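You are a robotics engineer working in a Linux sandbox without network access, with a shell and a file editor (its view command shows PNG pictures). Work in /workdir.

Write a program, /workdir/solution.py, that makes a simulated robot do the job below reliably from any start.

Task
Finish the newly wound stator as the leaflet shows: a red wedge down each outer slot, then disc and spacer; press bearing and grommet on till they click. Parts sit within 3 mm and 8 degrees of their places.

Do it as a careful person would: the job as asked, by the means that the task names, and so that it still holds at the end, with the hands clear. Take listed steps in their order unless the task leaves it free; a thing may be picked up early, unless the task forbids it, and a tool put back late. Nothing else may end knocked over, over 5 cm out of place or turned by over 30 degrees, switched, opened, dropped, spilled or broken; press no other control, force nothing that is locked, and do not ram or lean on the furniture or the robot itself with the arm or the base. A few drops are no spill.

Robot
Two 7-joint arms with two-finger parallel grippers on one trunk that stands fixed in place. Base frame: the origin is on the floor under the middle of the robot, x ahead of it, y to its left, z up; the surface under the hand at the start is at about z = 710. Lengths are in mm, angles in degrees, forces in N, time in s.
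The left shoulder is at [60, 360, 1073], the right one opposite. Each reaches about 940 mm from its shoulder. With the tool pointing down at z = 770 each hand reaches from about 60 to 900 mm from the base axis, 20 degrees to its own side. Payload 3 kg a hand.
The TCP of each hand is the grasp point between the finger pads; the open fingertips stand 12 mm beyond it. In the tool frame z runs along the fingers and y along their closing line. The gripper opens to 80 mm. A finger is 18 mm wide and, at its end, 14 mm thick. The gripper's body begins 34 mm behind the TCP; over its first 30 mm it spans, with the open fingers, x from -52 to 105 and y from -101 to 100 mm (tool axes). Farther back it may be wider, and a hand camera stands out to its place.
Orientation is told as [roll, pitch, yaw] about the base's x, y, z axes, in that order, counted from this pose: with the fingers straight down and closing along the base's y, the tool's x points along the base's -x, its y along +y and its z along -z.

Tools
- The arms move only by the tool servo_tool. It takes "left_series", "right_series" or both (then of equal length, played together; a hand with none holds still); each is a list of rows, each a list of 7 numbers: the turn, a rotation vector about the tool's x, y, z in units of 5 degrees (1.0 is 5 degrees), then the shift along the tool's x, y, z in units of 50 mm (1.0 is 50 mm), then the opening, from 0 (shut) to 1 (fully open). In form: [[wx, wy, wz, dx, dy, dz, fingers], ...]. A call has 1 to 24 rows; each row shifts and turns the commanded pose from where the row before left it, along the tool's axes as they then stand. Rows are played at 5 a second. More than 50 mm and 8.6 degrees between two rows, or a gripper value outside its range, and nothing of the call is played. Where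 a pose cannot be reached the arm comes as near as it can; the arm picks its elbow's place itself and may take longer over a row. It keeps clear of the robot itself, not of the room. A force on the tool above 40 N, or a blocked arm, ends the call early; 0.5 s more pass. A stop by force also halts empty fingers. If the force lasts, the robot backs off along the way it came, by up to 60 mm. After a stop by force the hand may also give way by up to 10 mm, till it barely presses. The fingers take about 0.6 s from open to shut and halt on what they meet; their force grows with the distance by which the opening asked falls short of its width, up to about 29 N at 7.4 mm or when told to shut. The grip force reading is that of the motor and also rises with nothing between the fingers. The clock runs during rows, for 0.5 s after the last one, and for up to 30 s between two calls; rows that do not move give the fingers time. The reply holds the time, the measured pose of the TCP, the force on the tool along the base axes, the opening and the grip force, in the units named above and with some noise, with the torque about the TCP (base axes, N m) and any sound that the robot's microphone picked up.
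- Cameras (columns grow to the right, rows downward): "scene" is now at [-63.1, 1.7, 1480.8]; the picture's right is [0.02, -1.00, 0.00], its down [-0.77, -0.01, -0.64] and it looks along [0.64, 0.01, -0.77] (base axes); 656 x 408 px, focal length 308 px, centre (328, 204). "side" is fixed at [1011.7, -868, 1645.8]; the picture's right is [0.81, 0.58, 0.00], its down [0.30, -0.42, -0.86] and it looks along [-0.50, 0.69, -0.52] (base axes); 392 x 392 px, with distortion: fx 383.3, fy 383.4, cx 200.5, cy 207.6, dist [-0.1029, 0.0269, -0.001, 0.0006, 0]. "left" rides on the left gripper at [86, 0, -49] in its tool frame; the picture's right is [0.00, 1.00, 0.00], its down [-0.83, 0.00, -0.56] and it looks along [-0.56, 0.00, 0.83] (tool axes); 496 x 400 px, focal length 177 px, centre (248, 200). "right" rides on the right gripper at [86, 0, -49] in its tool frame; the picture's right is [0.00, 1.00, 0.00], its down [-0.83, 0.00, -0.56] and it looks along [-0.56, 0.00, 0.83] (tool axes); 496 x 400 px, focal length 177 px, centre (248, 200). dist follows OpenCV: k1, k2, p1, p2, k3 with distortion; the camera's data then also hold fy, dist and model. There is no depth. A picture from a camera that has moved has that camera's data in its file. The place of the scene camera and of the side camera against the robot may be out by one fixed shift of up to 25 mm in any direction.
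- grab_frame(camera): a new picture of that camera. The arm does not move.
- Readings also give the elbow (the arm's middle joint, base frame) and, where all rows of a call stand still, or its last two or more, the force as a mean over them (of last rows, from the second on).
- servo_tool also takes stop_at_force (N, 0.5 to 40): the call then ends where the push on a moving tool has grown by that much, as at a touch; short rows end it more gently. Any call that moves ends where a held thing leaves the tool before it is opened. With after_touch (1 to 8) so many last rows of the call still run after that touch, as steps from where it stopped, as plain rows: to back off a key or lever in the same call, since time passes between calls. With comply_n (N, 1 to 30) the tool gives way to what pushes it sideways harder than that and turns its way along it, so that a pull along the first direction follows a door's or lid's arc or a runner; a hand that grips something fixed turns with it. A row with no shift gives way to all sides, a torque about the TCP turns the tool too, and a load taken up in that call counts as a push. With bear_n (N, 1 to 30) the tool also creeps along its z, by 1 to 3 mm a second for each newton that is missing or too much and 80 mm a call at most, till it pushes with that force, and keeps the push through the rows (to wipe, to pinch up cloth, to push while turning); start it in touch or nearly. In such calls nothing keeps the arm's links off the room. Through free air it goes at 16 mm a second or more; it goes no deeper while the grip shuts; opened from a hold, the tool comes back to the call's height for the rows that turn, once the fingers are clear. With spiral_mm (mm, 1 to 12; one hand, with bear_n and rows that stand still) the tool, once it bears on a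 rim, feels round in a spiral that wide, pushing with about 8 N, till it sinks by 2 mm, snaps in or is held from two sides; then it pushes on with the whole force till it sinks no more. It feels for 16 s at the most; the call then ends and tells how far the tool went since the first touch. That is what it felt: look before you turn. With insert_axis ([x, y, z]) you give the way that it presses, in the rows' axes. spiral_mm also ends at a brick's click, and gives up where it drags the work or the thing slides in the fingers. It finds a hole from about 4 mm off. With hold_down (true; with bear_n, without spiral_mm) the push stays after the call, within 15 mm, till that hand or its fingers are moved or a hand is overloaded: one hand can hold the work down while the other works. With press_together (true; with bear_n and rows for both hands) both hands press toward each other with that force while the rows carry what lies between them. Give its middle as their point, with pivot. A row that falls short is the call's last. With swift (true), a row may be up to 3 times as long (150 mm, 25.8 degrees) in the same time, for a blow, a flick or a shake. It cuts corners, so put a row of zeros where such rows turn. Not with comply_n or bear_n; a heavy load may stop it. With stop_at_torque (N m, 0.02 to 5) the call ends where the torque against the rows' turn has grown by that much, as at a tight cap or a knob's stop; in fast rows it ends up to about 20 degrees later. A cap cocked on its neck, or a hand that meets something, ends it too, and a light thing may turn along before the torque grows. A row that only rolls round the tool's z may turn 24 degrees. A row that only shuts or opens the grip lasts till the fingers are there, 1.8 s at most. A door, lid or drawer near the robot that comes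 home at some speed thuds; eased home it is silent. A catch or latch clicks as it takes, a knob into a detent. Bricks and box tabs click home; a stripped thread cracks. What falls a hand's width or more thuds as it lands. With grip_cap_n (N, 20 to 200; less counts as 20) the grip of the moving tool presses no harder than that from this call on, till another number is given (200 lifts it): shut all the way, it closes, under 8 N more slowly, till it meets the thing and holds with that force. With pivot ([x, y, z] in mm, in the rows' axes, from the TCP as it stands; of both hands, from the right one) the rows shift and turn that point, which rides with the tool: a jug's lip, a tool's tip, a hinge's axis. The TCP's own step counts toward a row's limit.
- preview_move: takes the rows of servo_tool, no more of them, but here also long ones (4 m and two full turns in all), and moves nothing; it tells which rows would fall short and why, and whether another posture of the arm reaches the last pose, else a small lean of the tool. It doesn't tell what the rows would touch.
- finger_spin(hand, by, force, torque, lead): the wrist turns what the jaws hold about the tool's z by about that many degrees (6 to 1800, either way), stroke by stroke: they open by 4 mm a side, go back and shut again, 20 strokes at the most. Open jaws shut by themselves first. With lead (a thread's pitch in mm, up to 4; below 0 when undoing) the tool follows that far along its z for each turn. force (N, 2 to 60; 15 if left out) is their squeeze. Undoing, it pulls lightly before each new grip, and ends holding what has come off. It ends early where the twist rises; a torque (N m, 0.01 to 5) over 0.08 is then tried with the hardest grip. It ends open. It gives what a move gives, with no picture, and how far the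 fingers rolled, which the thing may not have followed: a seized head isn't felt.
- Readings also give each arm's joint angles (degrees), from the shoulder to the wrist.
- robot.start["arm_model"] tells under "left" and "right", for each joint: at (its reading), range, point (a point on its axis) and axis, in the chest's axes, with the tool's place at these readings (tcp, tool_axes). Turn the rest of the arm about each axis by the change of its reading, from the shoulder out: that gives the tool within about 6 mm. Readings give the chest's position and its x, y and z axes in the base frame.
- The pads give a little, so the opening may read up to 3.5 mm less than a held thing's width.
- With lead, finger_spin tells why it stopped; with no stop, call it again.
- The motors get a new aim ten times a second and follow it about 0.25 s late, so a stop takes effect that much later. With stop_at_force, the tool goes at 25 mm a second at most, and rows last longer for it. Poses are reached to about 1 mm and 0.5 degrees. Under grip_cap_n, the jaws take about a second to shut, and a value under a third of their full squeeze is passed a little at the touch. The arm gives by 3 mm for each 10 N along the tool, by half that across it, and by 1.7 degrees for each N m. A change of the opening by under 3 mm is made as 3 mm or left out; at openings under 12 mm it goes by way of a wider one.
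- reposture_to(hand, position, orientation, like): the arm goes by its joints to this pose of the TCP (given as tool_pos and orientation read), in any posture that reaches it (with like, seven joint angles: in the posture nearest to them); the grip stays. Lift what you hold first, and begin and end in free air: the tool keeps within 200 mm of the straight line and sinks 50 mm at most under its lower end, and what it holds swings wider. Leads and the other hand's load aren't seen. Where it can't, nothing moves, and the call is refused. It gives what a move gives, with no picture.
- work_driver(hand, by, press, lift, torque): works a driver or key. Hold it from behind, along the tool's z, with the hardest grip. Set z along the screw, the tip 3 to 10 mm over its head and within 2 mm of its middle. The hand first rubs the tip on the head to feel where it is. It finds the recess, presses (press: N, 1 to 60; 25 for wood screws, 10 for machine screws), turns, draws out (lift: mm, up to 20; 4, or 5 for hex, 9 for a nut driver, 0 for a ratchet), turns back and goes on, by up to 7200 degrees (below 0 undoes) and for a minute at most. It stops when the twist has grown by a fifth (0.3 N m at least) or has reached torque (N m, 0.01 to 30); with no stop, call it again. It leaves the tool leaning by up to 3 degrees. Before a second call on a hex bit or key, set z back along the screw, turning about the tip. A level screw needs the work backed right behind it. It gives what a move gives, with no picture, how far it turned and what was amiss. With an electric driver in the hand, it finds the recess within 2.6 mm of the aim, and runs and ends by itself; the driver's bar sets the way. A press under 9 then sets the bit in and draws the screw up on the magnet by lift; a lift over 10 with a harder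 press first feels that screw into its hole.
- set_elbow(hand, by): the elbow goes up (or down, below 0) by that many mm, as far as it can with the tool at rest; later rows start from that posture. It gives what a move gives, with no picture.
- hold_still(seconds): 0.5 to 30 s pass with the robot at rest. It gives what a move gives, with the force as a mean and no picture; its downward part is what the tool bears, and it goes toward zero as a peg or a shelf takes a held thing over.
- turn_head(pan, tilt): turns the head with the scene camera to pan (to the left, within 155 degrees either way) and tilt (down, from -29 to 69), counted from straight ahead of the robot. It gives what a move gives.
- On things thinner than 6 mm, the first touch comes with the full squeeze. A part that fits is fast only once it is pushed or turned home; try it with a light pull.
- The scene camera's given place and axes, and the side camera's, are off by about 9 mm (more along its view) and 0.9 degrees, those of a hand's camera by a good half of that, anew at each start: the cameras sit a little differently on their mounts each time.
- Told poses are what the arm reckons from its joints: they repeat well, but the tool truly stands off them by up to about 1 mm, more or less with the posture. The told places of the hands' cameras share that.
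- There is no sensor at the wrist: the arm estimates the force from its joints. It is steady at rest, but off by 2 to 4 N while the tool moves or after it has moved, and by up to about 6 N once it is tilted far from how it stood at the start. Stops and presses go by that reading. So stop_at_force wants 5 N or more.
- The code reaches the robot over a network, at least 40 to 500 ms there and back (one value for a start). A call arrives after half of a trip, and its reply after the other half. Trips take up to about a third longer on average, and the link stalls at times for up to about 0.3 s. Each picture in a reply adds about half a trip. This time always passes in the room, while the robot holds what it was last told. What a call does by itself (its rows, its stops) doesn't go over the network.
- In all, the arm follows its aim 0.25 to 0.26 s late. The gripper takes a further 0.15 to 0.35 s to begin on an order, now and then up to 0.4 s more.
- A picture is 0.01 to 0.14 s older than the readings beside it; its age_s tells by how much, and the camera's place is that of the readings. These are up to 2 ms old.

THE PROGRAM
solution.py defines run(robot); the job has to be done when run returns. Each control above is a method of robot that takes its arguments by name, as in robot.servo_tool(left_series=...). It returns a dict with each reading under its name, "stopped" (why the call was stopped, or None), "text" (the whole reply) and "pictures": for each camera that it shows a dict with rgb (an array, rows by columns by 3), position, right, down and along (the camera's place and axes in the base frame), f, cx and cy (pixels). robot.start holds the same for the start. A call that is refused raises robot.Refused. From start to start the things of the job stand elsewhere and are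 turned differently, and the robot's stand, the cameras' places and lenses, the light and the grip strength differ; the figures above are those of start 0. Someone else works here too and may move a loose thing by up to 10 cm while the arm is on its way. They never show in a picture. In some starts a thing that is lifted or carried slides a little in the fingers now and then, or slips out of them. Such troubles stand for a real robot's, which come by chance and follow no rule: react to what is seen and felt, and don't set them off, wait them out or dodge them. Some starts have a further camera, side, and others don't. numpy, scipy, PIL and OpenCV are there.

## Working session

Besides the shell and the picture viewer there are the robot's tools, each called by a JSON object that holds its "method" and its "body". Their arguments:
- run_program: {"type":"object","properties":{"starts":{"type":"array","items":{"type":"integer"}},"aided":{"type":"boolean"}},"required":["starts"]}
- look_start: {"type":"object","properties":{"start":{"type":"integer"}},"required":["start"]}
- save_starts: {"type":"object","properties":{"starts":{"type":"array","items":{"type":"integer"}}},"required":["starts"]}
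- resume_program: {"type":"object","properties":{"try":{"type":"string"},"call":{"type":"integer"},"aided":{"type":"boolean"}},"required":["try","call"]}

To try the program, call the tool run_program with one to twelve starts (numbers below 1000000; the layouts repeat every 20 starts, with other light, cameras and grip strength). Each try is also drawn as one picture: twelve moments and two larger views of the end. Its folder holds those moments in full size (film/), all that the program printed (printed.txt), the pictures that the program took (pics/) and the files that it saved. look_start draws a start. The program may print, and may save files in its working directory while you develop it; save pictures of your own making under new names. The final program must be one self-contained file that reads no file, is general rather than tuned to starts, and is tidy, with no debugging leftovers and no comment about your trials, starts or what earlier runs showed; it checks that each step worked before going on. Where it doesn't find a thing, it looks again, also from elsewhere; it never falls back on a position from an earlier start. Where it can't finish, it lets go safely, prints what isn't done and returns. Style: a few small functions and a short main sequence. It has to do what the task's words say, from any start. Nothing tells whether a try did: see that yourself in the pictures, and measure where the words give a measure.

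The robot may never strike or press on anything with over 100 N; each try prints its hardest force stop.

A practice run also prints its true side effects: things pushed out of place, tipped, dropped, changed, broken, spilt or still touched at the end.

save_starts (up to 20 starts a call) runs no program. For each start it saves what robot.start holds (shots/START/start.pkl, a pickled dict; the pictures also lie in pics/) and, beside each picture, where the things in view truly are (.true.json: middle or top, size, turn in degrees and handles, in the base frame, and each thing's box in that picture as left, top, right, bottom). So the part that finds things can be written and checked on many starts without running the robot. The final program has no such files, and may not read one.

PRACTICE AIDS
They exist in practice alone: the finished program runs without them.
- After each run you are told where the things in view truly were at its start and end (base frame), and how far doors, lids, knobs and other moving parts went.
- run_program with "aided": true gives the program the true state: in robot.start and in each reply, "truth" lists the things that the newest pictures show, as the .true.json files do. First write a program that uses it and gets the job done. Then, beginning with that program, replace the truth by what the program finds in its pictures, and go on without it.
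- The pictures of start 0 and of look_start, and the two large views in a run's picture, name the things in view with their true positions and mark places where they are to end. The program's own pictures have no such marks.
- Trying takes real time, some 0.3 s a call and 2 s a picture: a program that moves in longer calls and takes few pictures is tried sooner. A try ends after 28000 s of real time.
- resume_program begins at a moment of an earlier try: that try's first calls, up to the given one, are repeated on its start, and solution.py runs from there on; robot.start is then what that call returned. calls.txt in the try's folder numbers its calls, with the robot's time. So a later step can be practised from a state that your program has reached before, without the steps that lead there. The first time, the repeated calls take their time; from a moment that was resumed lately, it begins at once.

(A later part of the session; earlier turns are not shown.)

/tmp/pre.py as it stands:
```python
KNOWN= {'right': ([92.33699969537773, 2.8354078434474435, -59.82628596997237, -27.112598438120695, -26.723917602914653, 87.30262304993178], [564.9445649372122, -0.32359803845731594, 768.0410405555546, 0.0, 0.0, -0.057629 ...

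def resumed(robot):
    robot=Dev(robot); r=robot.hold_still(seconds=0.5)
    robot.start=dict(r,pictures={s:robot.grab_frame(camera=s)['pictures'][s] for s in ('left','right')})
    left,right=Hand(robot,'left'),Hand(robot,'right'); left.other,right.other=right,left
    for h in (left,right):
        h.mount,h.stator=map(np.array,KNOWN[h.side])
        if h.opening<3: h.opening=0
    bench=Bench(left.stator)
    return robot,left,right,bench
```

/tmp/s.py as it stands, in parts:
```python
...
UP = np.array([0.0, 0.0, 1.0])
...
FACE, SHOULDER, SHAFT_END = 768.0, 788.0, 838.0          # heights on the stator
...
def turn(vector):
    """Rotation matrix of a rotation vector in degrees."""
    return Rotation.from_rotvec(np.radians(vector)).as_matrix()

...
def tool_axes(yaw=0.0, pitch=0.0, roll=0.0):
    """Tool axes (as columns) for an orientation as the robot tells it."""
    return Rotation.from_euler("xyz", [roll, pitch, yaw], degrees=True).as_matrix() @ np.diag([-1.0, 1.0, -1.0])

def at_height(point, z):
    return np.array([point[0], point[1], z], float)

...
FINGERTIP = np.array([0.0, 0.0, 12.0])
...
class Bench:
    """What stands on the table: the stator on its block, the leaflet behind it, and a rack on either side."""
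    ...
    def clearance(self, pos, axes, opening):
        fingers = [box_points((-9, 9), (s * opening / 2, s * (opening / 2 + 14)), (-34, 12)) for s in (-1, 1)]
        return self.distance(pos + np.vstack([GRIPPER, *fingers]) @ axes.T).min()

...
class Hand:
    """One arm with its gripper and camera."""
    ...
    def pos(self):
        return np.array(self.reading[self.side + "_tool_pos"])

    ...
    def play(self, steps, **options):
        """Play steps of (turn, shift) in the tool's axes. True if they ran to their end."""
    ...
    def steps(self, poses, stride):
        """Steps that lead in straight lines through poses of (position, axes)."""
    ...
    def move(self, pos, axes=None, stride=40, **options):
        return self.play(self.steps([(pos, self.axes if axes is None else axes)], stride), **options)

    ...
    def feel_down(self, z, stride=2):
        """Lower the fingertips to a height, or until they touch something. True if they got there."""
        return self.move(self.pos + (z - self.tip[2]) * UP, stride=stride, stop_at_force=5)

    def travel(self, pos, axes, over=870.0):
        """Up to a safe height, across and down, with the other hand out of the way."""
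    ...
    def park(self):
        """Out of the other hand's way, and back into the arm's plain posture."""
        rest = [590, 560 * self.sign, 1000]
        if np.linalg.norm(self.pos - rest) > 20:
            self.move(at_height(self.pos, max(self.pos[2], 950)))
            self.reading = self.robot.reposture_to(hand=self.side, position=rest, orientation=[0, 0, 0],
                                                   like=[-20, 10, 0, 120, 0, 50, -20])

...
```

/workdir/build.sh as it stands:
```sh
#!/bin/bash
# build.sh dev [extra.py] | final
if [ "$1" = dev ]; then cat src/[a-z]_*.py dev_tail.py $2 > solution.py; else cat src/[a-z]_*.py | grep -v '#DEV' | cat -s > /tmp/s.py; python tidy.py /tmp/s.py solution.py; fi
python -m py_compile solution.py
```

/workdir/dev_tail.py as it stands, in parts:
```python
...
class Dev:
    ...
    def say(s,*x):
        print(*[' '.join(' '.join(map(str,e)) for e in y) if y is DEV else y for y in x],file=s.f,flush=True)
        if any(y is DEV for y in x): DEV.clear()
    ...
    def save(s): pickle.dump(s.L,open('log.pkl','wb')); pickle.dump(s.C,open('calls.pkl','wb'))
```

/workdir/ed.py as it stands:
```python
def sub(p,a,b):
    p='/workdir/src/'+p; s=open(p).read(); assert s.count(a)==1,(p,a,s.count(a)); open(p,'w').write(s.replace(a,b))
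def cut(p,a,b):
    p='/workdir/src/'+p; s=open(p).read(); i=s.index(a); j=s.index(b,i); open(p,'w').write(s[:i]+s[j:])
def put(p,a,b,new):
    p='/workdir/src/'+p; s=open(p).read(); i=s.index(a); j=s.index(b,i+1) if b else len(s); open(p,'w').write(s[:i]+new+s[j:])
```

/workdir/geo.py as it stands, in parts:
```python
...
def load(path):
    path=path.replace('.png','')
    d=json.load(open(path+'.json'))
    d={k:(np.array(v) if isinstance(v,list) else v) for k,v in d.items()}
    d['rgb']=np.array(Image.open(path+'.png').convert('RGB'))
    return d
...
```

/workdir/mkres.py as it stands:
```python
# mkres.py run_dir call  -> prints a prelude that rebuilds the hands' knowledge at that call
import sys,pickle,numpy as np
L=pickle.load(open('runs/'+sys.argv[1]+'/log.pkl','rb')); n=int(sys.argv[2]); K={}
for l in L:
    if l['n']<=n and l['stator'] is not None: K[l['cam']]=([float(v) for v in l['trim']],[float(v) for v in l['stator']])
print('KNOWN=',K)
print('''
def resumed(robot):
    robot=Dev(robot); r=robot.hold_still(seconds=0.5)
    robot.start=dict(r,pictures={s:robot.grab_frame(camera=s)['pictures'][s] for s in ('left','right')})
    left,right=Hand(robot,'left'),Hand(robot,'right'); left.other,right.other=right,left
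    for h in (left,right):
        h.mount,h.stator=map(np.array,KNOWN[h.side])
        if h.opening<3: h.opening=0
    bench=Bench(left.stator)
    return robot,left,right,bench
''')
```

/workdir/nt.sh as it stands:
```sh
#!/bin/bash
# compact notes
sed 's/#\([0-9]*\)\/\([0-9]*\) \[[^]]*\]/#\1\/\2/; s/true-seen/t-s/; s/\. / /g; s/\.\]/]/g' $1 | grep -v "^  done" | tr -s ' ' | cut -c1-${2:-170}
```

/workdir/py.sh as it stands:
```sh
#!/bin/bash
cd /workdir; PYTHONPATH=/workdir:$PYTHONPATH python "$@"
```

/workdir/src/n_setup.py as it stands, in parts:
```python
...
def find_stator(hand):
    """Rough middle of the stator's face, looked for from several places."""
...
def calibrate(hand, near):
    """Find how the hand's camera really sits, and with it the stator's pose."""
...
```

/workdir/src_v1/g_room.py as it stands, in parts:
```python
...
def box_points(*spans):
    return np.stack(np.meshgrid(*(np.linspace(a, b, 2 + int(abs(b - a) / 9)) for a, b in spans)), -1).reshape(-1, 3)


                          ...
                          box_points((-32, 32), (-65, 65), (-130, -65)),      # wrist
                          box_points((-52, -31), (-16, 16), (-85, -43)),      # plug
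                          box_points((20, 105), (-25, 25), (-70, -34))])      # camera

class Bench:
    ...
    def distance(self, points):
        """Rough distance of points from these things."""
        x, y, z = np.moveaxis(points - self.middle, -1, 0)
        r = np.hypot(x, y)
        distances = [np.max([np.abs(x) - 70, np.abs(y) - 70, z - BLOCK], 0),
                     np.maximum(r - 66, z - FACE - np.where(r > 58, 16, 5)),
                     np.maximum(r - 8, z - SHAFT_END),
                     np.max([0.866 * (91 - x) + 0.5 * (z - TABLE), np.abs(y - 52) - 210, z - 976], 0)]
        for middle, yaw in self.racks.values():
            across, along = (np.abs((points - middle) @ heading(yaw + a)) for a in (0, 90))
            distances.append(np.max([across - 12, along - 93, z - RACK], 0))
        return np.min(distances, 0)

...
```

View /tmp/m.png

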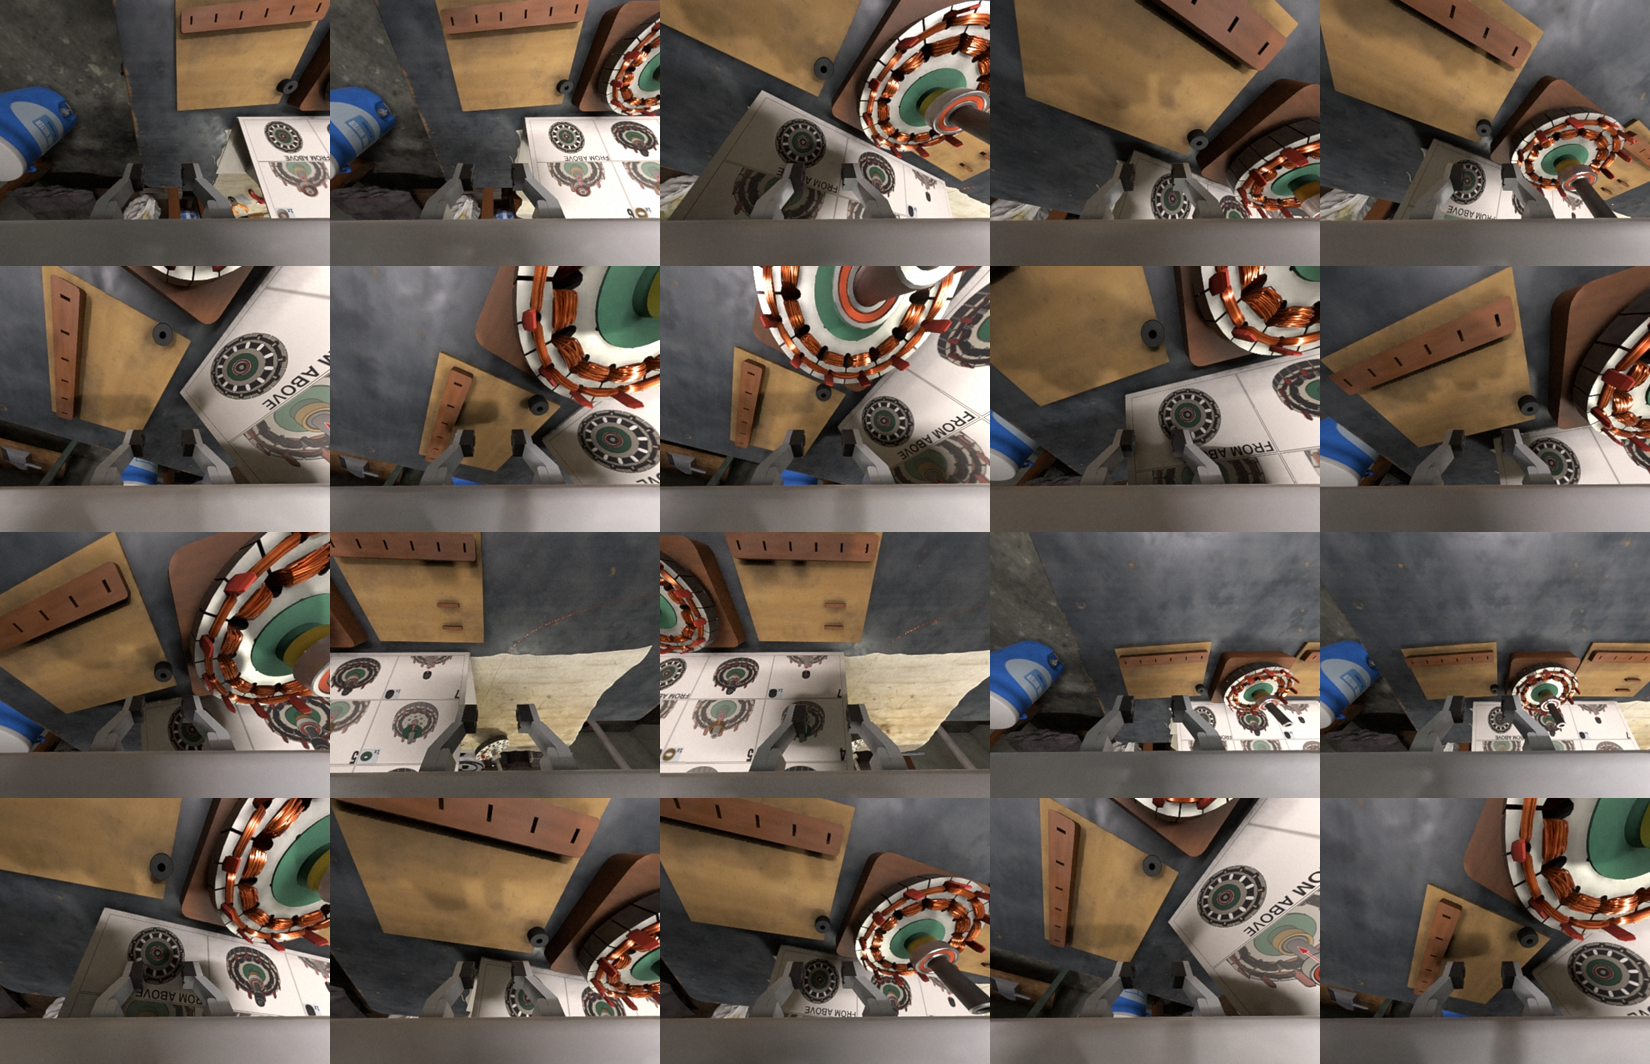

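```bash
cd /workdir && cat sm.sh wn.sh; grep -n -A3 -B6 "TRAVEL" runs/032_start155/notes.txt | cut -c1-260; echo ------; awk '/survey bearing/{f=1} f' runs/032_start159/notes.txt | cut -c1-240
```

```text
#!/bin/bash
# summary of the unusual events of a run
for d in runs/$1_start*; do echo "== $d"; ./nt.sh $d/notes.txt 400 | grep -E "SLIPPED|left the|FAILED|CRASH|Traceback|Unfinished|thud|spiral|recentre|handover|survey wedge|inspect wedge|slot -?[0-9]+ [3-9] " | cut -c1-${2:-130}; done
#!/bin/bash
# wedge notes, compact
./nt.sh runs/$1/notes.txt 260 | sed -E 's/ \[ ?-?[0-9]+ -?[0-9]+ -?[0-9]+ [0-9]+ -?[0-9]+ -?[0-9]+ -?[0-9]+\]$//; s/settle [0-9]+//; s/ tilt / t/; s/; the commanded.*//' | cut -c1-${2:-120}
12-  slot -75 0 5 depth -1.0 [-0.2 -0.3  1. ] [ 513.6 -100.4  767.5    0.2] settle 1 [ 84.  53. -36.  99.  -2.  27.  80.]
13-  carried #91/28 [ 529.9 -159.7  809.4] true-seen [-0.  -0.3 -0.4] tilt 0 face 86
14-  slot -75 1 5 depth 2.2 [ 0.7  0.6 -2.2] [ 513.7 -100.1  767.6    0.2] settle 1 [ 84.  53. -36.  99.  -3.  27.  80.]
15-  slot -75 1 8 depth 8.1 [ 0.4  0.2 -8.1] [ 513.7 -100.1  767.6    0.2]  [ 84.  54. -36.  99.  -3.  26.  80.]
16-take #105/30 [462.9  20.3 735.3] true-seen [ 0.1 -0.3 -0.3] tilt 0 1.4 rack 0.9 [ 0.3  1.  -1. ] settle 1 [ -17.   65.   62.  127. -117.   64.  119.]
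17-#107 ['right hand out of reach, approached as far as the arm can: row 8 (row 8: joint 2, 7 at its end (1 is at the shoulder); short by 14.0 mm and 7.0 degrees)']
18:TRAVEL FAILED [572.8 -76.3 823. ] [501.9 -17.5 870.6] None [-29.4, 98.7, 92.7, 127.2, -121.5, 113.8, 118.5]
19-  carried #111/31 [573.9 -83.2 810.8] true-seen [-0.4 -0.8 -0.8] tilt 0 face 104
20-  slot 15 0 5 depth 0.8 [ 0.8  0.5 -0.8] [515.3 -99.7 768.8  -1. ] settle 3 [ 80.  52. -48. 110.  13.  46. 107.]
21-  carried #117/32 [574.9 -84.4 810.5] true-seen [-0.4  0.2 -0.5] tilt 0 face 105
------
 survey bearing 0.17[  80. -201.  719.] 0.00[  28. -388.  726.] 0.00[ 24. -46. 776.] 0.00[ 33. -73. 735.]
 inspect bearing #364/92 [ 641.1 -201.   723.8] true-seen [-0.1 -0.  -1.8] tilt 26 score 0.36 [4.9 0.3 8.7] [0.0, 0.4, 5.3]
 down [-0.2 -0.4  0.6] room 13 settle 2 settle 1
 grip 33.8 [-0.2  0.  10.2]
 laid [ 420.3 -150.   717.2]
 inspect bearing #379/95 [ 421.  -149.9  716.3] true-seen [ 0.  -0.1 -1.3] tilt 0 score 0.81 [ 0. -0. 10.] [0.1, -0.2, 0.0]
 down [-0.7  0.  -0.3] room 36 settle 0
 grip 34.1 [-0.6 -0.   7.2]
 held [ 1.1  0.2 -1.2] #385/96 [564.6   0.3 858.7] true-seen [ 0.4 -0.3 -0.7] tilt 0 score 0.63 [-1.5 -1.6 57. ] 34.1 [564.9  -0.  768.3   0.    0.    0.3] face 81
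 lowered #393/97 [564.7  -0.1 839.9] true-seen [ 0.3  0.1 -0.9] tilt 0 [ -0.3  -0.1 834.4] 34.1 settle 5
 held [ 1.   0.3 -1.1] #396/98 [564.8   0.3 858.9] true-seen [ 0.2 -0.3 -0.9] tilt 0 score 0.64 [-1.5 -1.1 57. ] 34.1 [565.5   0.2 768.4   0.    0.    0.1] face 79
 lowered #400/99 [565.4   0.2 843.5] true-seen [-0.4 -0.2 -0.5] tilt 1 [ -0.   0. 838.] 34.1 settle 1
 spiral #403/100 [565.1   0.  835.9] true-seen [-0.1 -0.   0.1] tilt 6 [ -0.3  -0.1 830.4] 34.1 
 laid [ 419.2 -150.9  714.6]
 inspect bearing #414/103 [ 420.  -150.4  715.2] true-seen [ 0.   0.4 -0.2] tilt 0 score 0.80 [-0.1 -0.  10. ] [0.2, 0.0, 0.4]
 down [-0.2  0.2 -0.4] room 35 settle 2
 grip 34.1 [-0.1 -0.   7.2]
 held [-0.1  0.2 -1.8] #422/104 [565.1   0.2 859.1] true-seen [-0.1 -0.2 -2.1] tilt 0 score 0.57 [-1.9 -0.2 57. ] 33.8 [565.3   0.2 768.4   0.    0.    0.2] face 81
 lowered #425/105 [565.4   0.2 806.2] true-seen [-0.4 -0.2 -2.2] tilt 0 [  0.1   0.  800.7] 33.8 settle 0
 felt 0 18.5 [  0.    0.5 800.9]
  bear 14 [0.1 0.7 1.2] [-5.3, -5.1, 13.9]
#434 ['heard: snap']
  bear 20 [0.  0.6 0.1] [-7.3, -6.4, 20.7]
 survey grommet 0.65[ 31. -99. 726.] 0.08[ 52. -52. 758.] 0.00[ 82. -31. 720.] -0.03[ 166. -213.  730.]
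 inspect grommet #446/110 [596.  -99.3 726.8] true-seen [-1.   0.3 -1.8] tilt 0 score 0.76 [-0.3 -0.3 10. ] [0.3, 0.2, 14.9]
 down [ 0.2 -0.3 61. ] room -5 settle 0 settle 0
 inspect grommet #455/113 [595.8 -99.2 725.9] true-seen [-0.8  0.2 -0.9] tilt 0 score 0.68 [-0.4 -0.6 10. ] [0.0, 0.1, 64.9]
 inspect grommet #461/116 [595.6 -98.6 725.9] true-seen [-0.6 -0.4 -0.9] tilt 0 score 0.76 [-0.2 -0.6 10. ] [0.0, -0.1, 89.9]
 down [-0.3 -0.1  4.1] room -4 settle 0
 grip 13.5 [-0.1 -0.  13.2]
 held [ 1.6  0.3 -1.2] #467/117 [565.3   0.3 860.7] true-seen [-1.3 -0.3 -0.7] tilt 0 score -0.10 [-3.7  9.  56.2] 13.5 [565.6   0.6 768.4   0.    0.    0.7] face 85
 lowered #474/118 [565.7   0.5 844.7] true-seen [-0.7  0.5 -0.7] tilt 0 [ -0.   -0.1 837.2] 21.8 settle 4
 spiral #477/119 [565.   -0.5 836.2] true-seen [-1.   0.5 -0.2] tilt 0 [ -0.7  -1.  828.7] 21.8 
 felt 0 0 [  0.1  -0.5 843.7]
  bear 14 [ 0.4 -0.2  0.9] [-3.7, -4.4, 13.7]
#487 ['heard: snap']
  bear 20 [ 0.2 -0.  -0.1] [-5.1, -6.0, 19.7]
```

```bash
cd /workdir && grep -h "TRAVEL" runs/0[23]*/notes.txt | cut -c1-220; grep -l TRAVEL runs/0[23]*/notes.txt; cat runs/031_start159/pics/525_right.json
```

```text
TRAVEL FAILED [ 582.6 -147.4  875. ] [ 580.  -140.9  874.6] None [39.9, 70.7, 20.2, 33.6, -27.0, 100.4, -18.6]
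TRAVEL FAILED [ 582.6 -147.4  875. ] [ 579.1 -118.6  879. ] None [42.2, 71.3, 12.5, 30.8, -21.9, 105.6, -19.2]
TRAVEL FAILED [342.2 -54.  770. ] [339.7 -55.8 774.2] None [44.6, 18.7, 2.0, 151.2, -3.7, 10.8, 50.3]
TRAVEL FAILED [ 560.    0. 1030.] [ 562.     1.9 1025. ] None [14.3, 15.9, 23.5, 105.9, -7.7, 60.1, 41.2]
TRAVEL FAILED [695.8  83.4 906.7] [682.5  73.5 906.5] None [29.1, 69.5, 18.5, 31.0, -16.6, 93.2, 3.7]
TRAVEL FAILED [695.8  83.4 906.7] [692.8  44.8 909.9] None [28.8, 70.1, 13.5, 28.5, -12.6, 96.3, 2.5]
TRAVEL FAILED [ 560.    0. 1030.] [ 562.     1.9 1025. ] None [14.3, 15.9, 23.5, 105.9, -7.7, 60.1, 41.2]
TRAVEL FAILED [455.2 110.8 804.4] [457.  111.4 799.2] None [32.8, 36.0, 19.4, 115.2, -78.3, 33.9, 116.4]
TRAVEL FAILED [573.3 -77.2 823.6] [504.  -19.1 870.3] None [-29.3, 98.5, 92.7, 126.9, -121.3, 114.1, 118.6]
TRAVEL FAILED [580.1   5.  880. ] [582.1   5.2 874.8] None [19.1, 30.0, 16.3, 108.4, -12.7, 43.8, 42.9]
TRAVEL FAILED [456.6  59.8 804.1] [457.   59.7 798.5] None [39.1, 30.4, 7.4, 123.0, -79.5, 25.1, 118.3]
TRAVEL FAILED [572.8 -76.3 823. ] [501.9 -17.5 870.6] None [-29.4, 98.7, 92.7, 127.2, -121.5, 113.8, 118.5]
runs/024_start16/notes.txt
runs/025_start21/notes.txt
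runs/025_start32/notes.txt
runs/025_start34/notes.txt
runs/026_start32/notes.txt
runs/026_start38/notes.txt
runs/028_start115/notes.txt
runs/029_start0/notes.txt
runs/030_start129/notes.txt
runs/032_start155/notes.txt
{"position": [589.3, -89.6, 865.7], "right": [0.866, 0.5001, -0.0], "down": [0.4139, -0.7167, 0.5613], "along": [0.2807, -0.4861, -0.8277], "f": 176.9, "cx": 248.0, "cy": 200.0, "age_s": 0.033}
```

```bash
cd /workdir && cat > t37.py <<'E'
from dv import *
b=Bench(np.zeros(3))
def room(p,ax,op=34): return b.clearance(p-ax@FINGERTIP,ax,op)
def lift(p,ax,op=34):
    for h in np.arange(100,-20,-1.0):
        if room(p+h*UP,ax,op)<0: return h+1
    return -20
p=np.array([31,-99,722.5])
for roll in (0,-10,10):
  print('roll',roll)
  for pitch in (-15,0,10,15,20,25):
    o=[]
    for yaw in range(-75,121,15):
        ax=tool_axes(yaw,pitch)@turn([roll,0,0]); o.append('%4d/%3d'%(lift(p,ax),room(p,ax)))
    print('%4d'%pitch,*o)
print('    ',*['%8d'%y for y in range(-75,121,15)])
E
./py.sh t37.py; grep -h " down" runs/02[4-8]*/notes.txt runs/03*/notes.txt | awk '{gsub(/[\[\]]/," "); if ($4>1.5 || $6<3) print}' | cut -c1-60
```

```text
roll 0
 -15   97/-33   97/-33   45/-33   45/-20   34/-11   77/-11   71/-11   26/-11   19/ -7   12/ -3    7/ -3   20/ -9   28/-13   23/-11
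   0   70/ -7   70/ -5   16/ -6   28/ -7   28/ -7   28/ -5   70/ -5   70/ -6   16/ -7   16/ -7   16/ -7   13/ -6   16/ -7    7/ -6
  10   24/-11   52/ -8    9/ -6   26/ -5   29/ -7   30/ -7   69/ -8   74/ -8   22/ -8   20/ -8   24/-11   17/ -8   14/ -7   16/ -7
  15   28/-13   23/-11    7/ -3   26/ -2   29/ -6   30/ -9   68/-11   75/-11   38/-11   23/-11   28/-13   22/-10   17/-10   21/-10
  20   32/-15   29/-14   14/ -6   25/ -2   29/ -5   31/ -8   66/-14   77/-14   57/-14   29/-14   32/-16   26/-16   21/-16   23/-16
  25   37/-18   35/-17   21/-10   24/ -1   29/ -7   32/-10   66/-17   79/-17   76/-17   35/-17   37/-22   31/-22   23/-22   29/-22
roll -10
 -15   97/-36   93/-33   45/-27   41/-12   25/ -6   25/ -6   22/ -6   20/ -5    5/ -3   24/-11   37/-18   49/-24   54/-26   47/-23
   0   71/ -9   66/ -9   18/ -7   23/ -7   23/ -6   23/ -5   23/ -5   23/ -6    8/ -6   35/-17   45/-22   42/-20   45/-22   35/-17
  10   12/ -7    8/ -5    5/ -4   21/ -3   22/ -3   24/ -5   24/ -7   24/ -5   22/ -7   43/-21   51/-25   46/-22   40/-19   27/-13
  15    7/ -5    3/ -1    1/  0   20/ -1   22/ -2   25/ -5   25/ -6   25/ -4   38/ -7   47/-23   54/-26   49/-24   37/-18   24/-14
  20    3/ -1    4/ -1   -5/  2   20/  0   22/ -2   26/ -5   26/ -7   26/ -5   64/ -9   51/-25   57/-28   51/-25   35/-18   21/-19
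  25    9/ -4   11/ -5    2/  0   19/  0   22/ -2   27/ -5   27/ -6   27/ -8   68/-12   54/-26   61/-30   53/-26   34/-24   33/-25
roll 10
 -15   96/-35  100/-38   43/-38   48/-28   43/-28   93/-28   90/-28   34/-24   36/-19   30/ -6    1/  0   -1/  1   -2/  1   -3/  1
   0   69/-22   74/-17   21/ -9   33/ -9   34/-22   33/-22   88/-22   88/-22   34/-22   34/-15   11/ -7   11/ -7   11/ -7    9/ -7
  10   51/-25   56/-21   22/-10   32/ -7   34/-19   35/-23   88/-26   92/-26   32/-26   37/-20   32/ -8   17/ -8   18/ -8   20/ -7
  15   54/-26   47/-23   26/-12   31/ -3   34/-18   40/-23   86/-28   94/-28   40/-28   38/-23   36/-14   18/-14   20/-14   26/-11
  20   57/-28   51/-25   31/-15   30/ -5   35/-16   43/-23   86/-31   95/-31   57/-31   40/-25   38/-19   24/-19   24/-19   31/-17
  25   61/-30   54/-26   36/-17   29/ -2   34/-14   45/-23   86/-31   96/-33   75/-33   49/-28   41/-25   34/-25   26/-25   34/-22
          -75      -60      -45      -30      -15        0       15       30       45       60       75       90      105      120
 down   0.1 -0.7  1.1  room 2 settle 1 settle 0
 down  -0.2 -0.1  0.   room -2 settle 1 settle 1
 down   0.9 -0.6  1.2  room 1 rack 0.34  -0.3 -6.9 -6.5  rac
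 down   0.8 -0.8 10.9  room -5 rack 0.51  -0.1 -0.9 -0.4  ra
 down   1.3 -0.9 10.8  room -5 settle 0
 down   0.4 -0.3  8.5  room -5 settle 0
 down  -0.3 -0.   1.1  room -5 settle 2
 down   0.2 -0.1  0.3  room -5 settle 1 settle 0
 down  -0.   0.4  3.3  room 1 settle 1 settle 1
 down  -0.3 -0.1  2.5  room -3 settle 1 settle 1
 down  0.5 0.4 6.4  room -0 settle 0
 down   0.1 -0.1 61.9  room -4 settle 0
 down  0.5 0.8 3.5  room -2 settle 0
 down  -0.4 -0.3 27.4  room 1 settle 3
 down   0.9 -0.   2.3  room -3 settle 0
 down  -0.1 -0.1 -0.1  room -2 settle 0 settle 0
 down   0.4 -0.1  0.9  room 0 settle 3 settle 0
 down   0.6 -0.3  0.2  room -1 settle 2 settle 0
 down   0.5 -0.5  0.8  room -1 settle 0 settle 0
 down   0.1 -0.3 63.7  room -5 settle 1 settle 0
 down   0.3  0.8 16.4  room -1 settle 2
 down  -0.5  0.  63.2  room -5 settle 2
 down  -0.   0.1  0.2  room -6 settle 0
 down  -0.4  0.3  1.8  room 6 rack 0.52   -5.3   5.5 -15.3  
 down  0.2 0.9 2.   room 38 settle 0
 down   0.6 -0.5  2.3  room -2 settle 0 settle 0
 down   0.4 -0.4  1.2  room 1 settle 0 settle 0
 down  -0.4 -0.3 -0.3  room 0 settle 1 settle 0
 down   0.5 -0.1  0.5  room -1 settle 1 settle 1
 down   0.2 -0.3 61.   room -5 settle 0 settle 0
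 down  -0.3 -0.1  4.1  room -4 settle 0
```

```bash
cd /workdir && sed -n 430,446p runs/032_start159/calls.txt | tr '\n' ';' && cat > exp/x5.py <<'E'
def run(robot):
    robot,left,right,bench=resumed(robot)
    try:
        h=right; h.opening=34; P=[]
        p=bench.middle+[31,-99,722.5]
        for yaw,pitch,roll in [(y,0,0) for y in (-60,-45,-35,-20,0,30,45,60,75,90,100)]+[(y,15,0) for y in (-60,-50,-40,45,75,100)]+[(y,-15,0) for y in (45,60,75,90)]+[(y,-15,10) for y in (60,75,90,100)]+[(y,0,10) for y in (75,90,100)]+[(y,15,-10) for y in (-70,-55,-45)]+[(45,-15,-10),(45,0,-10)]:
            axes=tool_axes(yaw,pitch)@turn([roll,0,0])
            try: h.travel(p+80*UP-axes@FINGERTIP,axes)
            except Unfinished: robot.say('unreach',yaw,pitch,roll); continue
            h.feel_down(722.5,stride=3)
            robot.say(yaw,pitch,roll,h.tip-p,'room %.1f'%bench.clearance(h.pos,h.axes,34),h.reading['right_force'],h.reading['right_wrist_torque'])
            P.append((yaw,pitch,roll,h.pos-bench.middle,h.axes,h.reading['right_force'],h.reading['right_wrist_torque']))
            h.move(h.pos+60*UP)
        pickle.dump(P,open('probe.pkl','wb')); h.park()
    finally: robot.save()
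E
python mkres.py 032_start159 445 > /tmp/pre.py; ./build.sh dev "/tmp/pre.py exp/x5.py"; grep -n "^44[0-9]" runs/032_start159/calls.txt
```

```text
430 746.2 s servo_tool;431 748.2 s servo_tool;432 751.0 s servo_tool;433 752.3 s servo_tool;434 755.1 s servo_tool;435 756.4 s servo_tool;436 758.4 s servo_tool;437 760.4 s servo_tool;438 760.8 s grab_frame;439 762.7 s servo_tool;440 763.0 s grab_frame;441 769.5 s servo_tool;442 769.8 s grab_frame;443 772.5 s servo_tool;444 772.8 s grab_frame;445 775.2 s servo_tool;446 775.6 s grab_frame;440:440 763.0 s grab_frame
441:441 769.5 s servo_tool
442:442 769.8 s grab_frame
443:443 772.5 s servo_tool
444:444 772.8 s grab_frame
445:445 775.2 s servo_tool
446:446 775.6 s grab_frame
447:447 779.8 s servo_tool
448:448 781.3 s servo_tool
449:449 782.4 s servo_tool
```

{"method": "resume_program", "body": {"try": "032_start159", "call": 440, "aided": true}}

```text
start 159: the program ran to its end; ended at 1110 s after 125 calls; force stops 0; side effects: none; picture: runs/033_start159/film.png
truly, at the start (base frame, mm): long red wedge middle [500.0, -119.0, 735.0], turned -86.0 degrees; long red wedge middle [503.0, 181.0, 735.0], turned -91.0 degrees; long red wedge middle [502.0, 149.0, 735.0], turned -91.0 degrees; long red wedge middle [502.0, 117.0, 735.0], turned -91.0 degrees; green insulating disc middle [589.0, 240.0, 731.0], turned -91.0 degrees; brass spacer middle [586.0, 145.0, 723.0], turned -91.0 degrees; orange sealed bearing middle [641.0, -202.0, 722.0], turned 161.0 degrees; black grommet middle [596.0, -100.0, 725.0], turned 2.0 degrees; wedge and disc board middle [556.0, 195.0, 720.0], turned -91.0 degrees; wedge and bearing board middle [557.0, -195.0, 720.0], turned -86.0 degrees; newly wound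 stator middle [565.0, 0.0, 781.0], turned -90.0 degrees; stator leaflet middle [756.0, 52.0, 844.0], turned -90.0 degrees; copper wire middle [680.0, 483.0, 718.0]; wedging block middle [565.0, 0.0, 730.0], turned -90.0 degrees
truly, at the end (base frame, mm): green insulating disc middle [564.0, 0.0, 773.0], turned -92.0 degrees; orange sealed bearing middle [565.0, 0.0, 794.0], turned 153.0 degrees; black grommet middle [596.0, -99.0, 725.0], turned 2.0 degrees; copper wire middle [680.0, 484.0, 718.0]
truly, parts that move: red side cutters handle turns from 0 (shut) to 38 (open) degrees: -0 at the start, -0 to -0 on the way, -0 at the end
```

```bash
cd /workdir && cut -c1-150 runs/033_start159/notes.txt
```

```text
-60 0 0 [-0.4 -0.  15.6] room -3.8 [1.5, -0.7, 2.5] [-0.05, 0.04, 0.13]
-45 0 0 [ 0.1  0.6 -0.4] room -7.7 [1.5, -0.4, 3.4] [-0.11, -0.05, 0.1]
-35 0 0 [ 0.7  0.3 17.7] room -1.8 [-0.2, -0.4, 0.8] [-0.04, -0.09, 0.15]
-20 0 0 [ 0.7  0.3 17.5] room -3.5 [1.4, -0.8, 1.1] [-0.05, 0.05, 0.06]
0 0 0 [ 1.6 -0.6 22.1] room -1.5 [2.5, -1.5, 0.4] [0.18, 0.13, -0.2]
30 0 0 [-0.1  0.6 60. ] room -5.7 [-0.8, -1.4, -1.4] [-0.03, -0.21, 0.12]
45 0 0 [-0.2 -0.2 16.3] room 0.9 [-0.1, -0.9, 1.4] [-0.03, -0.13, 0.23]
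60 0 0 [-0.  -0.1 15. ] room -0.3 [-0.6, -0.2, 0.8] [-0.06, -0.04, 0.06]
75 0 0 [-0.5  0.1 -1.1] room -7.8 [0.8, 1.3, 0.6] [-0.29, 0.05, 0.14]
90 0 0 [-0.   0.9  4.4] room -4.2 [-0.7, 0.4, 1.1] [-0.07, -0.14, 0.04]
100 0 0 [0.6 1.4 4.2] room -6.3 [0.8, -0.6, 1.1] [0.0, 0.05, 0.08]
-60 15 0 [ 0.8 -1.2  1.1] room -11.8 [-0.7, 1.0, 0.9] [-0.28, -0.13, 0.03]
-50 15 0 [ 0.5 -0.6 -0.8] room -7.3 [-1.0, -0.3, 1.0] [0.01, -0.08, 0.04]
-40 15 0 [ 0.5  0.6 15.7] room -0.9 [-0.8, 0.7, 3.9] [-0.08, -0.15, 0.31]
45 15 0 [ 1.3  0.3 35.6] room -1.9 [0.5, -1.0, 0.7] [0.05, 0.02, 0.03]
75 15 0 [ 0.   0.1 20. ] room -4.1 [1.7, -1.2, 1.2] [0.0, 0.23, 0.1]
100 15 0 [-0.1  0.5  9.4] room -7.0 [2.5, -0.3, 0.8] [-0.07, 0.04, 0.02]
45 -15 0 [-0.2  0.1 17. ] room -0.9 [-0.4, 1.3, 1.0] [-0.19, -0.15, 0.08]
60 -15 0 [0.4 0.1 1.5] room -3.5 [0.5, 1.3, -0.5] [-0.33, -0.05, 0.13]
75 -15 0 [-1.  -0.5 -0.3] room -3.0 [-0.9, 0.0, 1.4] [0.04, -0.33, -0.15]
90 -15 0 [ 1.  0. -1.] room -11.0 [-0.9, -0.5, 1.1] [-0.08, -0.17, 0.16]
60 -15 10 [ 0.1 -0.5 10.7] room -5.7 [0.9, 0.0, 1.2] [-0.14, -0.07, -0.05]
75 -15 10 [ 0.1 -1.5  3. ] room 2.8 [-0.7, 1.2, 1.0] [-0.29, -0.2, 0.06]
90 -15 10 [ 0.3 -1.   3. ] room 3.8 [0.0, -0.1, 0.8] [-0.14, -0.15, 0.02]
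100 -15 10 [-0.  -0.4  3.3] room 3.9 [-0.9, 0.0, 0.0] [-0.18, -0.18, 0.04]
75 0 10 [0.3 0.3 7.7] room -2.1 [0.3, -1.0, 0.6] [0.06, -0.04, 0.09]
90 0 10 [0.7 0.3 6.4] room -3.7 [-0.3, -0.7, 2.7] [-0.06, -0.21, 0.1]
100 0 10 [0.2 1.2 5.1] room -5.0 [0.8, -1.1, 1.9] [0.07, 0.01, 0.11]
-70 15 -10 [ 0.5 -1.1  3. ] room -1.4 [-0.5, 2.1, 2.1] [-0.58, -0.16, 0.0]
-55 15 -10 [ 0.3 -0.7  3.3] room 1.5 [-0.1, 0.3, 1.7] [-0.14, -0.07, 0.12]
-45 15 -10 [ 1.1 -1.   2.8] room 1.7 [0.3, 1.2, 1.1] [-0.39, -0.01, 0.04]
45 -15 -10 [-0.3 -0.6  3.2] room -0.5 [-0.4, 0.7, 0.6] [-0.17, -0.11, 0.05]
45 0 -10 [ 0.3  1.2 12.4] room -0.1 [0.0, -0.7, -0.1] [-0.16, -0.07, 0.06]
```

```bash
cd /workdir && cat > exp/x6.py <<'E'
def run(robot):
    robot=Dev(robot)
    left, right = Hand(robot, "left"), Hand(robot, "right")
    left.other, right.other = right, left
    try:
        right.park(); h=right; calibrate(h,find_stator(h)); mid=at_height(h.stator,0)
        axes=tool_axes(90); h.opening=0; P=[]
        h.travel(at_height(mid,890),axes)
        pts=[(x,y) for y in (0,14,26,38,-26) for x in (-66,-58,-50,-42,-34,-28,28,34,42,50,60,70,80,90,100,108,116)]
        pts+=[(x,y) for y in (55,80,98,106) for x in (-42,-36,-30,-24,0,24,30,36,42)]+[(0,112)]
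        for x,y in pts:
            p=mid-axes@[x,y,0]
            z=775 if np.hypot(x,y)<85 else 755
            h.play(h.steps([(at_height(h.pos,816),axes),(at_height(p,816),axes),(at_height(p,809),axes)],40))
            ok=h.feel_down(z,stride=3)
            P.append((x,y,SHAFT_END-h.pos[2],ok)); robot.say(*P[-1])
        pickle.dump(P,open('probe.pkl','wb')); h.park()
    finally: robot.save()
E
./build.sh dev exp/x6.py
```

```text
(no output)
```

{"method": "run_program", "body": {"starts": [0], "aided": true}}

```text
start 0: the program ran to its end; ended at 477 s after 267 calls; force stops 24, the hardest at 183 N; side effects: wedging block was pushed out of place; picture: runs/034_start0/film.png
truly, at the start (base frame, mm): long red wedge middle [513.0, 230.0, 735.0], turned -90.0 degrees; long red wedge middle [513.0, -170.0, 735.0], turned -90.0 degrees; long red wedge middle [513.0, 198.0, 735.0], turned -90.0 degrees; long red wedge middle [513.0, -202.0, 735.0], turned -90.0 degrees; long red wedge middle [513.0, 166.0, 735.0], turned -90.0 degrees; long red wedge middle [513.0, 134.0, 735.0], turned -90.0 degrees; long red wedge middle [513.0, 102.0, 735.0], turned -90.0 degrees; long red wedge middle [513.0, 70.0, 735.0], turned -90.0 degrees; green insulating disc middle [597.0, 195.0, 731.0], turned -90.0 degrees; brass spacer middle [620.0, 77.0, 723.0], turned 47.0 degrees; orange sealed bearing middle [614.0, -247.0, 723.0], turned -34.0 degrees; black grommet middle [553.0, -209.0, 725.0], turned 100.0 degrees; wedge and disc board middle [565.0, 150.0, 720.0], turned -90.0 degrees; wedge and bearing board middle [565.0, -250.0, 720.0], turned -90.0 degrees; newly wound stator middle [565.0, -50.0, 781.0], turned -90.0 degrees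; stator leaflet middle [756.0, 2.0, 844.0], turned -90.0 degrees
truly, at the end (base frame, mm): long red wedge middle [521.0, -215.0, 735.0], turned -101.0 degrees; long red wedge middle [515.0, -246.0, 735.0], turned -101.0 degrees; long red wedge middle [509.0, -278.0, 735.0], turned -101.0 degrees; long red wedge middle [503.0, -309.0, 735.0], turned -101.0 degrees; long red wedge middle [513.0, 102.0, 735.0], turned -90.0 degrees; long red wedge middle [496.0, -340.0, 735.0], turned -101.0 degrees; long red wedge middle [513.0, 70.0, 735.0], turned -90.0 degrees; long red wedge middle [490.0, -372.0, 735.0], turned -101.0 degrees; green insulating disc middle [597.0, 195.0, 731.0], turned -90.0 degrees; brass spacer middle [620.0, 77.0, 723.0], turned 47.0 degrees; orange sealed bearing middle [606.0, -306.0, 723.0], turned -45.0 degrees; black grommet middle [553.0, -259.0, 725.0], turned 89.0 degrees; copper wire middle [682.0, 443.0, 718.0]; wedge and bearing board middle [557.0, -302.0, 720.0], turned -101.0 degrees; wire spool middle [400.0, 894.0, 785.0], turned -90.0 degrees
```

```bash
cd /workdir && python - <<'E'
import pickle
P=pickle.load(open('runs/034_start0/probe.pkl','rb'))
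last=None
for x,y,z,ok in P:
    if y!=last: print('\ny=%4d'%y,end=' '); last=y
    print('%d:%s%.0f'%(x,'>' if ok else '',z),end=' ')
E
```

```text
y=   0 -66:-12 -58:-12 -50:-12 -42:-12 -34:-13 -28:-12 28:-12 34:-13 42:-12 50:-12 60:-12 70:-13 80:-12 90:-12 100:5 108:59 116:66 
y=  14 -66:9 -58:10 -50:11 -42:11 -34:10 -28:13 28:>51 34:>51 42:>50 50:>51 60:>50 70:49 80:>51 90:69 100:>71 108:>70 116:>72 
y=  26 -66:27 -58:30 -50:36 -42:>51 -34:>52 -28:>51 28:>51 34:>51 42:>51 50:>52 60:>52 70:>51 80:>51 90:>72 100:>72 108:>71 116:>72 
y=  38 -66:28 -58:28 -50:36 -42:>51 -34:>51 -28:>52 28:>51 34:>52 42:>51 50:>51 60:>52 70:>51 80:>71 90:>71 100:>72 108:>71 116:>72 
y= -26 -66:34 -58:34 -50:>50 -42:>52 -34:>51 -28:>51 28:>51 34:>51 42:>50 50:>51 60:>51 70:>52 80:>51 90:>71 100:>71 108:>71 116:>71 
y=  55 -42:>51 -36:>52 -30:>51 -24:>52 0:>52 24:>51 30:>52 36:>52 42:>51 
y=  80 -42:33 -36:58 -30:>71 -24:>51 0:>51 24:>51 30:>71 36:>70 42:>71 
y=  98 -42:>71 -36:>71 -30:>71 -24:>71 0:>72 24:>70 30:>71 36:>71 42:69 
y= 106 -42:>71 -36:>73 -30:>70 -24:>71 0:>71 24:67 30:66 36:67 42:65 
y= 112 0:69 
```

```bash
cd /workdir && cat > exp/x6.py <<'E'
def run(robot):
    robot=Dev(robot)
    left, right = Hand(robot, "left"), Hand(robot, "right")
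    left.other, right.other = right, left
    try:
        right.park(); h=right; calibrate(h,find_stator(h)); mid=at_height(h.stator,0)
        axes=tool_axes(90); h.opening=0; P=[]
        h.travel(at_height(mid,890),axes)
        pts=[(x,y) for y in (0,14,26,38,-26) for x in (-66,-58,-50,-42,-34,-28,28,34,42,50,60,70,80,90,100,108,116)]
        pts+=[(x,y) for y in (55,80,98,106) for x in (-42,-36,-30,-24,0,24,30,36,42)]+[(0,112)]
        for x,y in pts:
            p=mid-axes@[x,y,0]
            z=790 if np.hypot(x,y)<90 else 776      # fingertips stay over the windings
            if not h.play(h.steps([(at_height(h.pos,868),axes),(at_height(p,868),axes)],30)): break
            if not h.move(at_height(p,812),axes,stride=5,stop_at_force=6): robot.say('early',x,y,h.pos); continue
            ok=h.feel_down(z-14,stride=2.5)
            P.append((x,y,h.pos[2],ok)); robot.say(*P[-1])
        pickle.dump(P,open('probe.pkl','wb')); h.move(at_height(h.pos,900)); h.park()
    finally: robot.save()
E
./build.sh dev exp/x6.py
```

```text
(no output)
```

{"method": "run_program", "body": {"starts": [0], "aided": true}}

```text
start 0: the program ran to its end; ended at 925 s after 390 calls; force stops 1, the hardest at 40 N; side effects: none; picture: runs/035_start0/film.png
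truly, at the start (base frame, mm): long red wedge middle [513.0, 230.0, 735.0], turned -90.0 degrees; long red wedge middle [513.0, -170.0, 735.0], turned -90.0 degrees; long red wedge middle [513.0, 198.0, 735.0], turned -90.0 degrees; long red wedge middle [513.0, -202.0, 735.0], turned -90.0 degrees; long red wedge middle [513.0, 166.0, 735.0], turned -90.0 degrees; long red wedge middle [513.0, 134.0, 735.0], turned -90.0 degrees; long red wedge middle [513.0, 102.0, 735.0], turned -90.0 degrees; long red wedge middle [513.0, 70.0, 735.0], turned -90.0 degrees; green insulating disc middle [597.0, 195.0, 731.0], turned -90.0 degrees; brass spacer middle [620.0, 77.0, 723.0], turned 47.0 degrees; orange sealed bearing middle [614.0, -247.0, 723.0], turned -34.0 degrees; black grommet middle [553.0, -209.0, 725.0], turned 100.0 degrees; wedge and disc board middle [565.0, 150.0, 720.0], turned -90.0 degrees; wedge and bearing board middle [565.0, -250.0, 720.0], turned -90.0 degrees; newly wound stator middle [565.0, -50.0, 781.0], turned -90.0 degrees; stator leaflet middle [756.0, 2.0, 844.0], turned -90.0 degrees
truly, at the end (base frame, mm): long red wedge middle [513.0, -170.0, 735.0], turned -90.0 degrees; long red wedge middle [513.0, -202.0, 735.0], turned -90.0 degrees; long red wedge middle [513.0, -234.0, 735.0], turned -90.0 degrees; long red wedge middle [513.0, -266.0, 735.0], turned -90.0 degrees; long red wedge middle [513.0, 102.0, 735.0], turned -90.0 degrees; long red wedge middle [513.0, -298.0, 735.0], turned -90.0 degrees; long red wedge middle [513.0, 70.0, 735.0], turned -90.0 degrees; long red wedge middle [513.0, -330.0, 735.0], turned -90.0 degrees; green insulating disc middle [597.0, 195.0, 731.0], turned -90.0 degrees; brass spacer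 middle [620.0, 77.0, 723.0], turned 47.0 degrees; orange sealed bearing middle [614.0, -247.0, 723.0], turned -34.0 degrees; black grommet middle [553.0, -209.0, 725.0], turned 100.0 degrees; copper wire middle [683.0, 444.0, 718.0]; wedge and bearing board middle [565.0, -250.0, 720.0], turned -90.0 degrees; wire spool middle [400.0, 894.0, 785.0], turned -90.0 degrees
```

```bash
cd /workdir && cp final_v2.py solution.py; grep early runs/035_start0/notes.txt; python - <<'E'
import pickle
P=pickle.load(open('runs/035_start0/probe.pkl','rb'))
last=None
for x,y,z,ok in P:
    if y!=last: print('\ny=%4d'%y,end=' '); last=y
    print('%d:%s%.0f'%(x,'>' if ok else '',838-z),end=' ')
E
```

```text
y=   0 -66:>49 -58:46 -50:45 -42:45 -34:45 -28:45 28:>50 34:>49 42:>50 50:>50 60:>50 70:>51 80:>50 90:49 100:49 108:58 116:>64 
y=  14 -66:>49 -58:45 -50:45 -42:45 -34:45 -28:45 28:>50 34:>50 42:>51 50:>50 60:>50 70:>50 80:>50 90:50 100:49 108:61 116:>65 
y=  26 -66:>50 -58:>49 -50:>50 -42:>50 -34:>50 -28:>49 28:>49 34:>49 42:>49 50:>50 60:>50 70:>50 80:>50 90:>65 100:>64 108:>64 116:>63 
y=  38 -66:>50 -58:>50 -50:>50 -42:>49 -34:>49 -28:>50 28:>49 34:>50 42:>50 50:>51 60:>50 70:>51 80:>50 90:>65 100:>63 108:>64 116:>65 
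y= -26 -66:>50 -58:>50 -50:>50 -42:>50 -34:>50 -28:>49 28:>50 34:>49 42:>49 50:>50 60:>50 70:>50 80:>50 90:>64 100:>65 108:>64 116:>63 
y=  55 -42:>49 -36:>50 -30:>50 -24:36 0:34 24:>51 30:>49 36:>50 42:>50 
y=  80 -42:>64 -36:>50 -30:>50 -24:36 0:35 24:36 30:>51 36:>50 42:>64 
y=  98 -42:>64 -36:>64 -30:>64 -24:55 0:35 24:>65 30:>65 36:>64 42:>64 
y= 106 -42:>64 -36:>65 -30:>64 -24:>64 0:41 24:54 30:54 36:58 42:>64 
y= 112 0:>64 
```

```bash
cd /workdir && python - <<'E'
from ed import *
sub('g_room.py','box_points((-52, -31), (-16, 16), (-85, -43)),','box_points((-52, -31), (-16, 16), (-85, -44)),')
sub('g_room.py','box_points((20, 105), (-25, 25), (-70, -34))])','box_points((20, 105), (-20, 20), (-70, -48))])')
sub('g_room.py','np.maximum(r - 8, z - SHAFT_END),','np.maximum(3 * (r - 12), z - SHAFT_END),')
sub('g_room.py','0.866 * (91 - x)','0.866 * (94 - x)')
E
cat > t38.py <<'E'
from dv import *
b=Bench(np.zeros(3))
def room(p,ax,op=34): return b.clearance(p-ax@FINGERTIP,ax,op)
def lift(p,ax,op=34):
    for h in np.arange(100,-20,-1.0):
        if room(p+h*UP,ax,op)<0: return h+1
    return -20
p=np.array([31,-99,722.5])
for yaw,pitch,roll,pos,axes,f,t in pickle.load(open('runs/033_start159/probe.pkl','rb')):
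    print('%4d %4d %4d  short %5.1f  model lift %3d  room at target %5.1f'%(yaw,pitch,roll,(pos+axes@FINGERTIP)[2]-722.5,lift(p,axes),room(p,axes)))
E
./py.sh t38.py
```

```text
 -60    0    0  short  15.6  model lift  55  room at target -24.4
 -45    0    0  short  -0.4  model lift   2  room at target  -1.4
 -35    0    0  short  17.7  model lift  28  room at target  -3.6
 -20    0    0  short  17.5  model lift  28  room at target  -6.9
   0    0    0  short  22.1  model lift  70  room at target  -5.4
  30    0    0  short  60.0  model lift  70  room at target -28.3
  45    0    0  short  16.3  model lift  16  room at target  -7.8
  60    0    0  short  15.0  model lift  16  room at target  -7.3
  75    0    0  short  -1.1  model lift  11  room at target  -5.8
  90    0    0  short   4.4  model lift   8  room at target  -5.6
 100    0    0  short   4.2  model lift  11  room at target  -5.3
 -60   15    0  short   1.1  model lift  19  room at target  -9.1
 -50   15    0  short  -0.8  model lift   8  room at target  -3.9
 -40   15    0  short  15.7  model lift  26  room at target  -0.3
  45   15    0  short  35.6  model lift  53  room at target -22.7
  75   15    0  short  20.0  model lift  23  room at target -11.4
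 100   15    0  short   9.4  model lift  18  room at target -10.0
  45  -15    0  short  17.0  model lift  18  room at target  -7.7
  60  -15    0  short   1.5  model lift  13  room at target  -3.3
  75  -15    0  short  -0.3  model lift   3  room at target  -1.1
  90  -15    0  short  -1.0  model lift  15  room at target  -7.0
  60  -15   10  short  10.7  model lift  28  room at target  -6.1
  75  -15   10  short   3.0  model lift   0  room at target   0.7
  90  -15   10  short   3.0  model lift  -2  room at target   2.5
 100  -15   10  short   3.3  model lift  -9  room at target   2.6
  75    0   10  short   7.7  model lift   9  room at target  -7.6
  90    0   10  short   6.4  model lift  10  room at target  -6.3
 100    0   10  short   5.1  model lift  10  room at target  -7.7
 -70   15  -10  short   3.0  model lift  -6  room at target   3.5
 -55   15  -10  short   3.3  model lift -11  room at target   5.5
 -45   15  -10  short   2.8  model lift -14  room at target   2.2
  45  -15  -10  short   3.2  model lift   5  room at target  -3.6
  45    0  -10  short  12.4  model lift   8  room at target  -6.5
```

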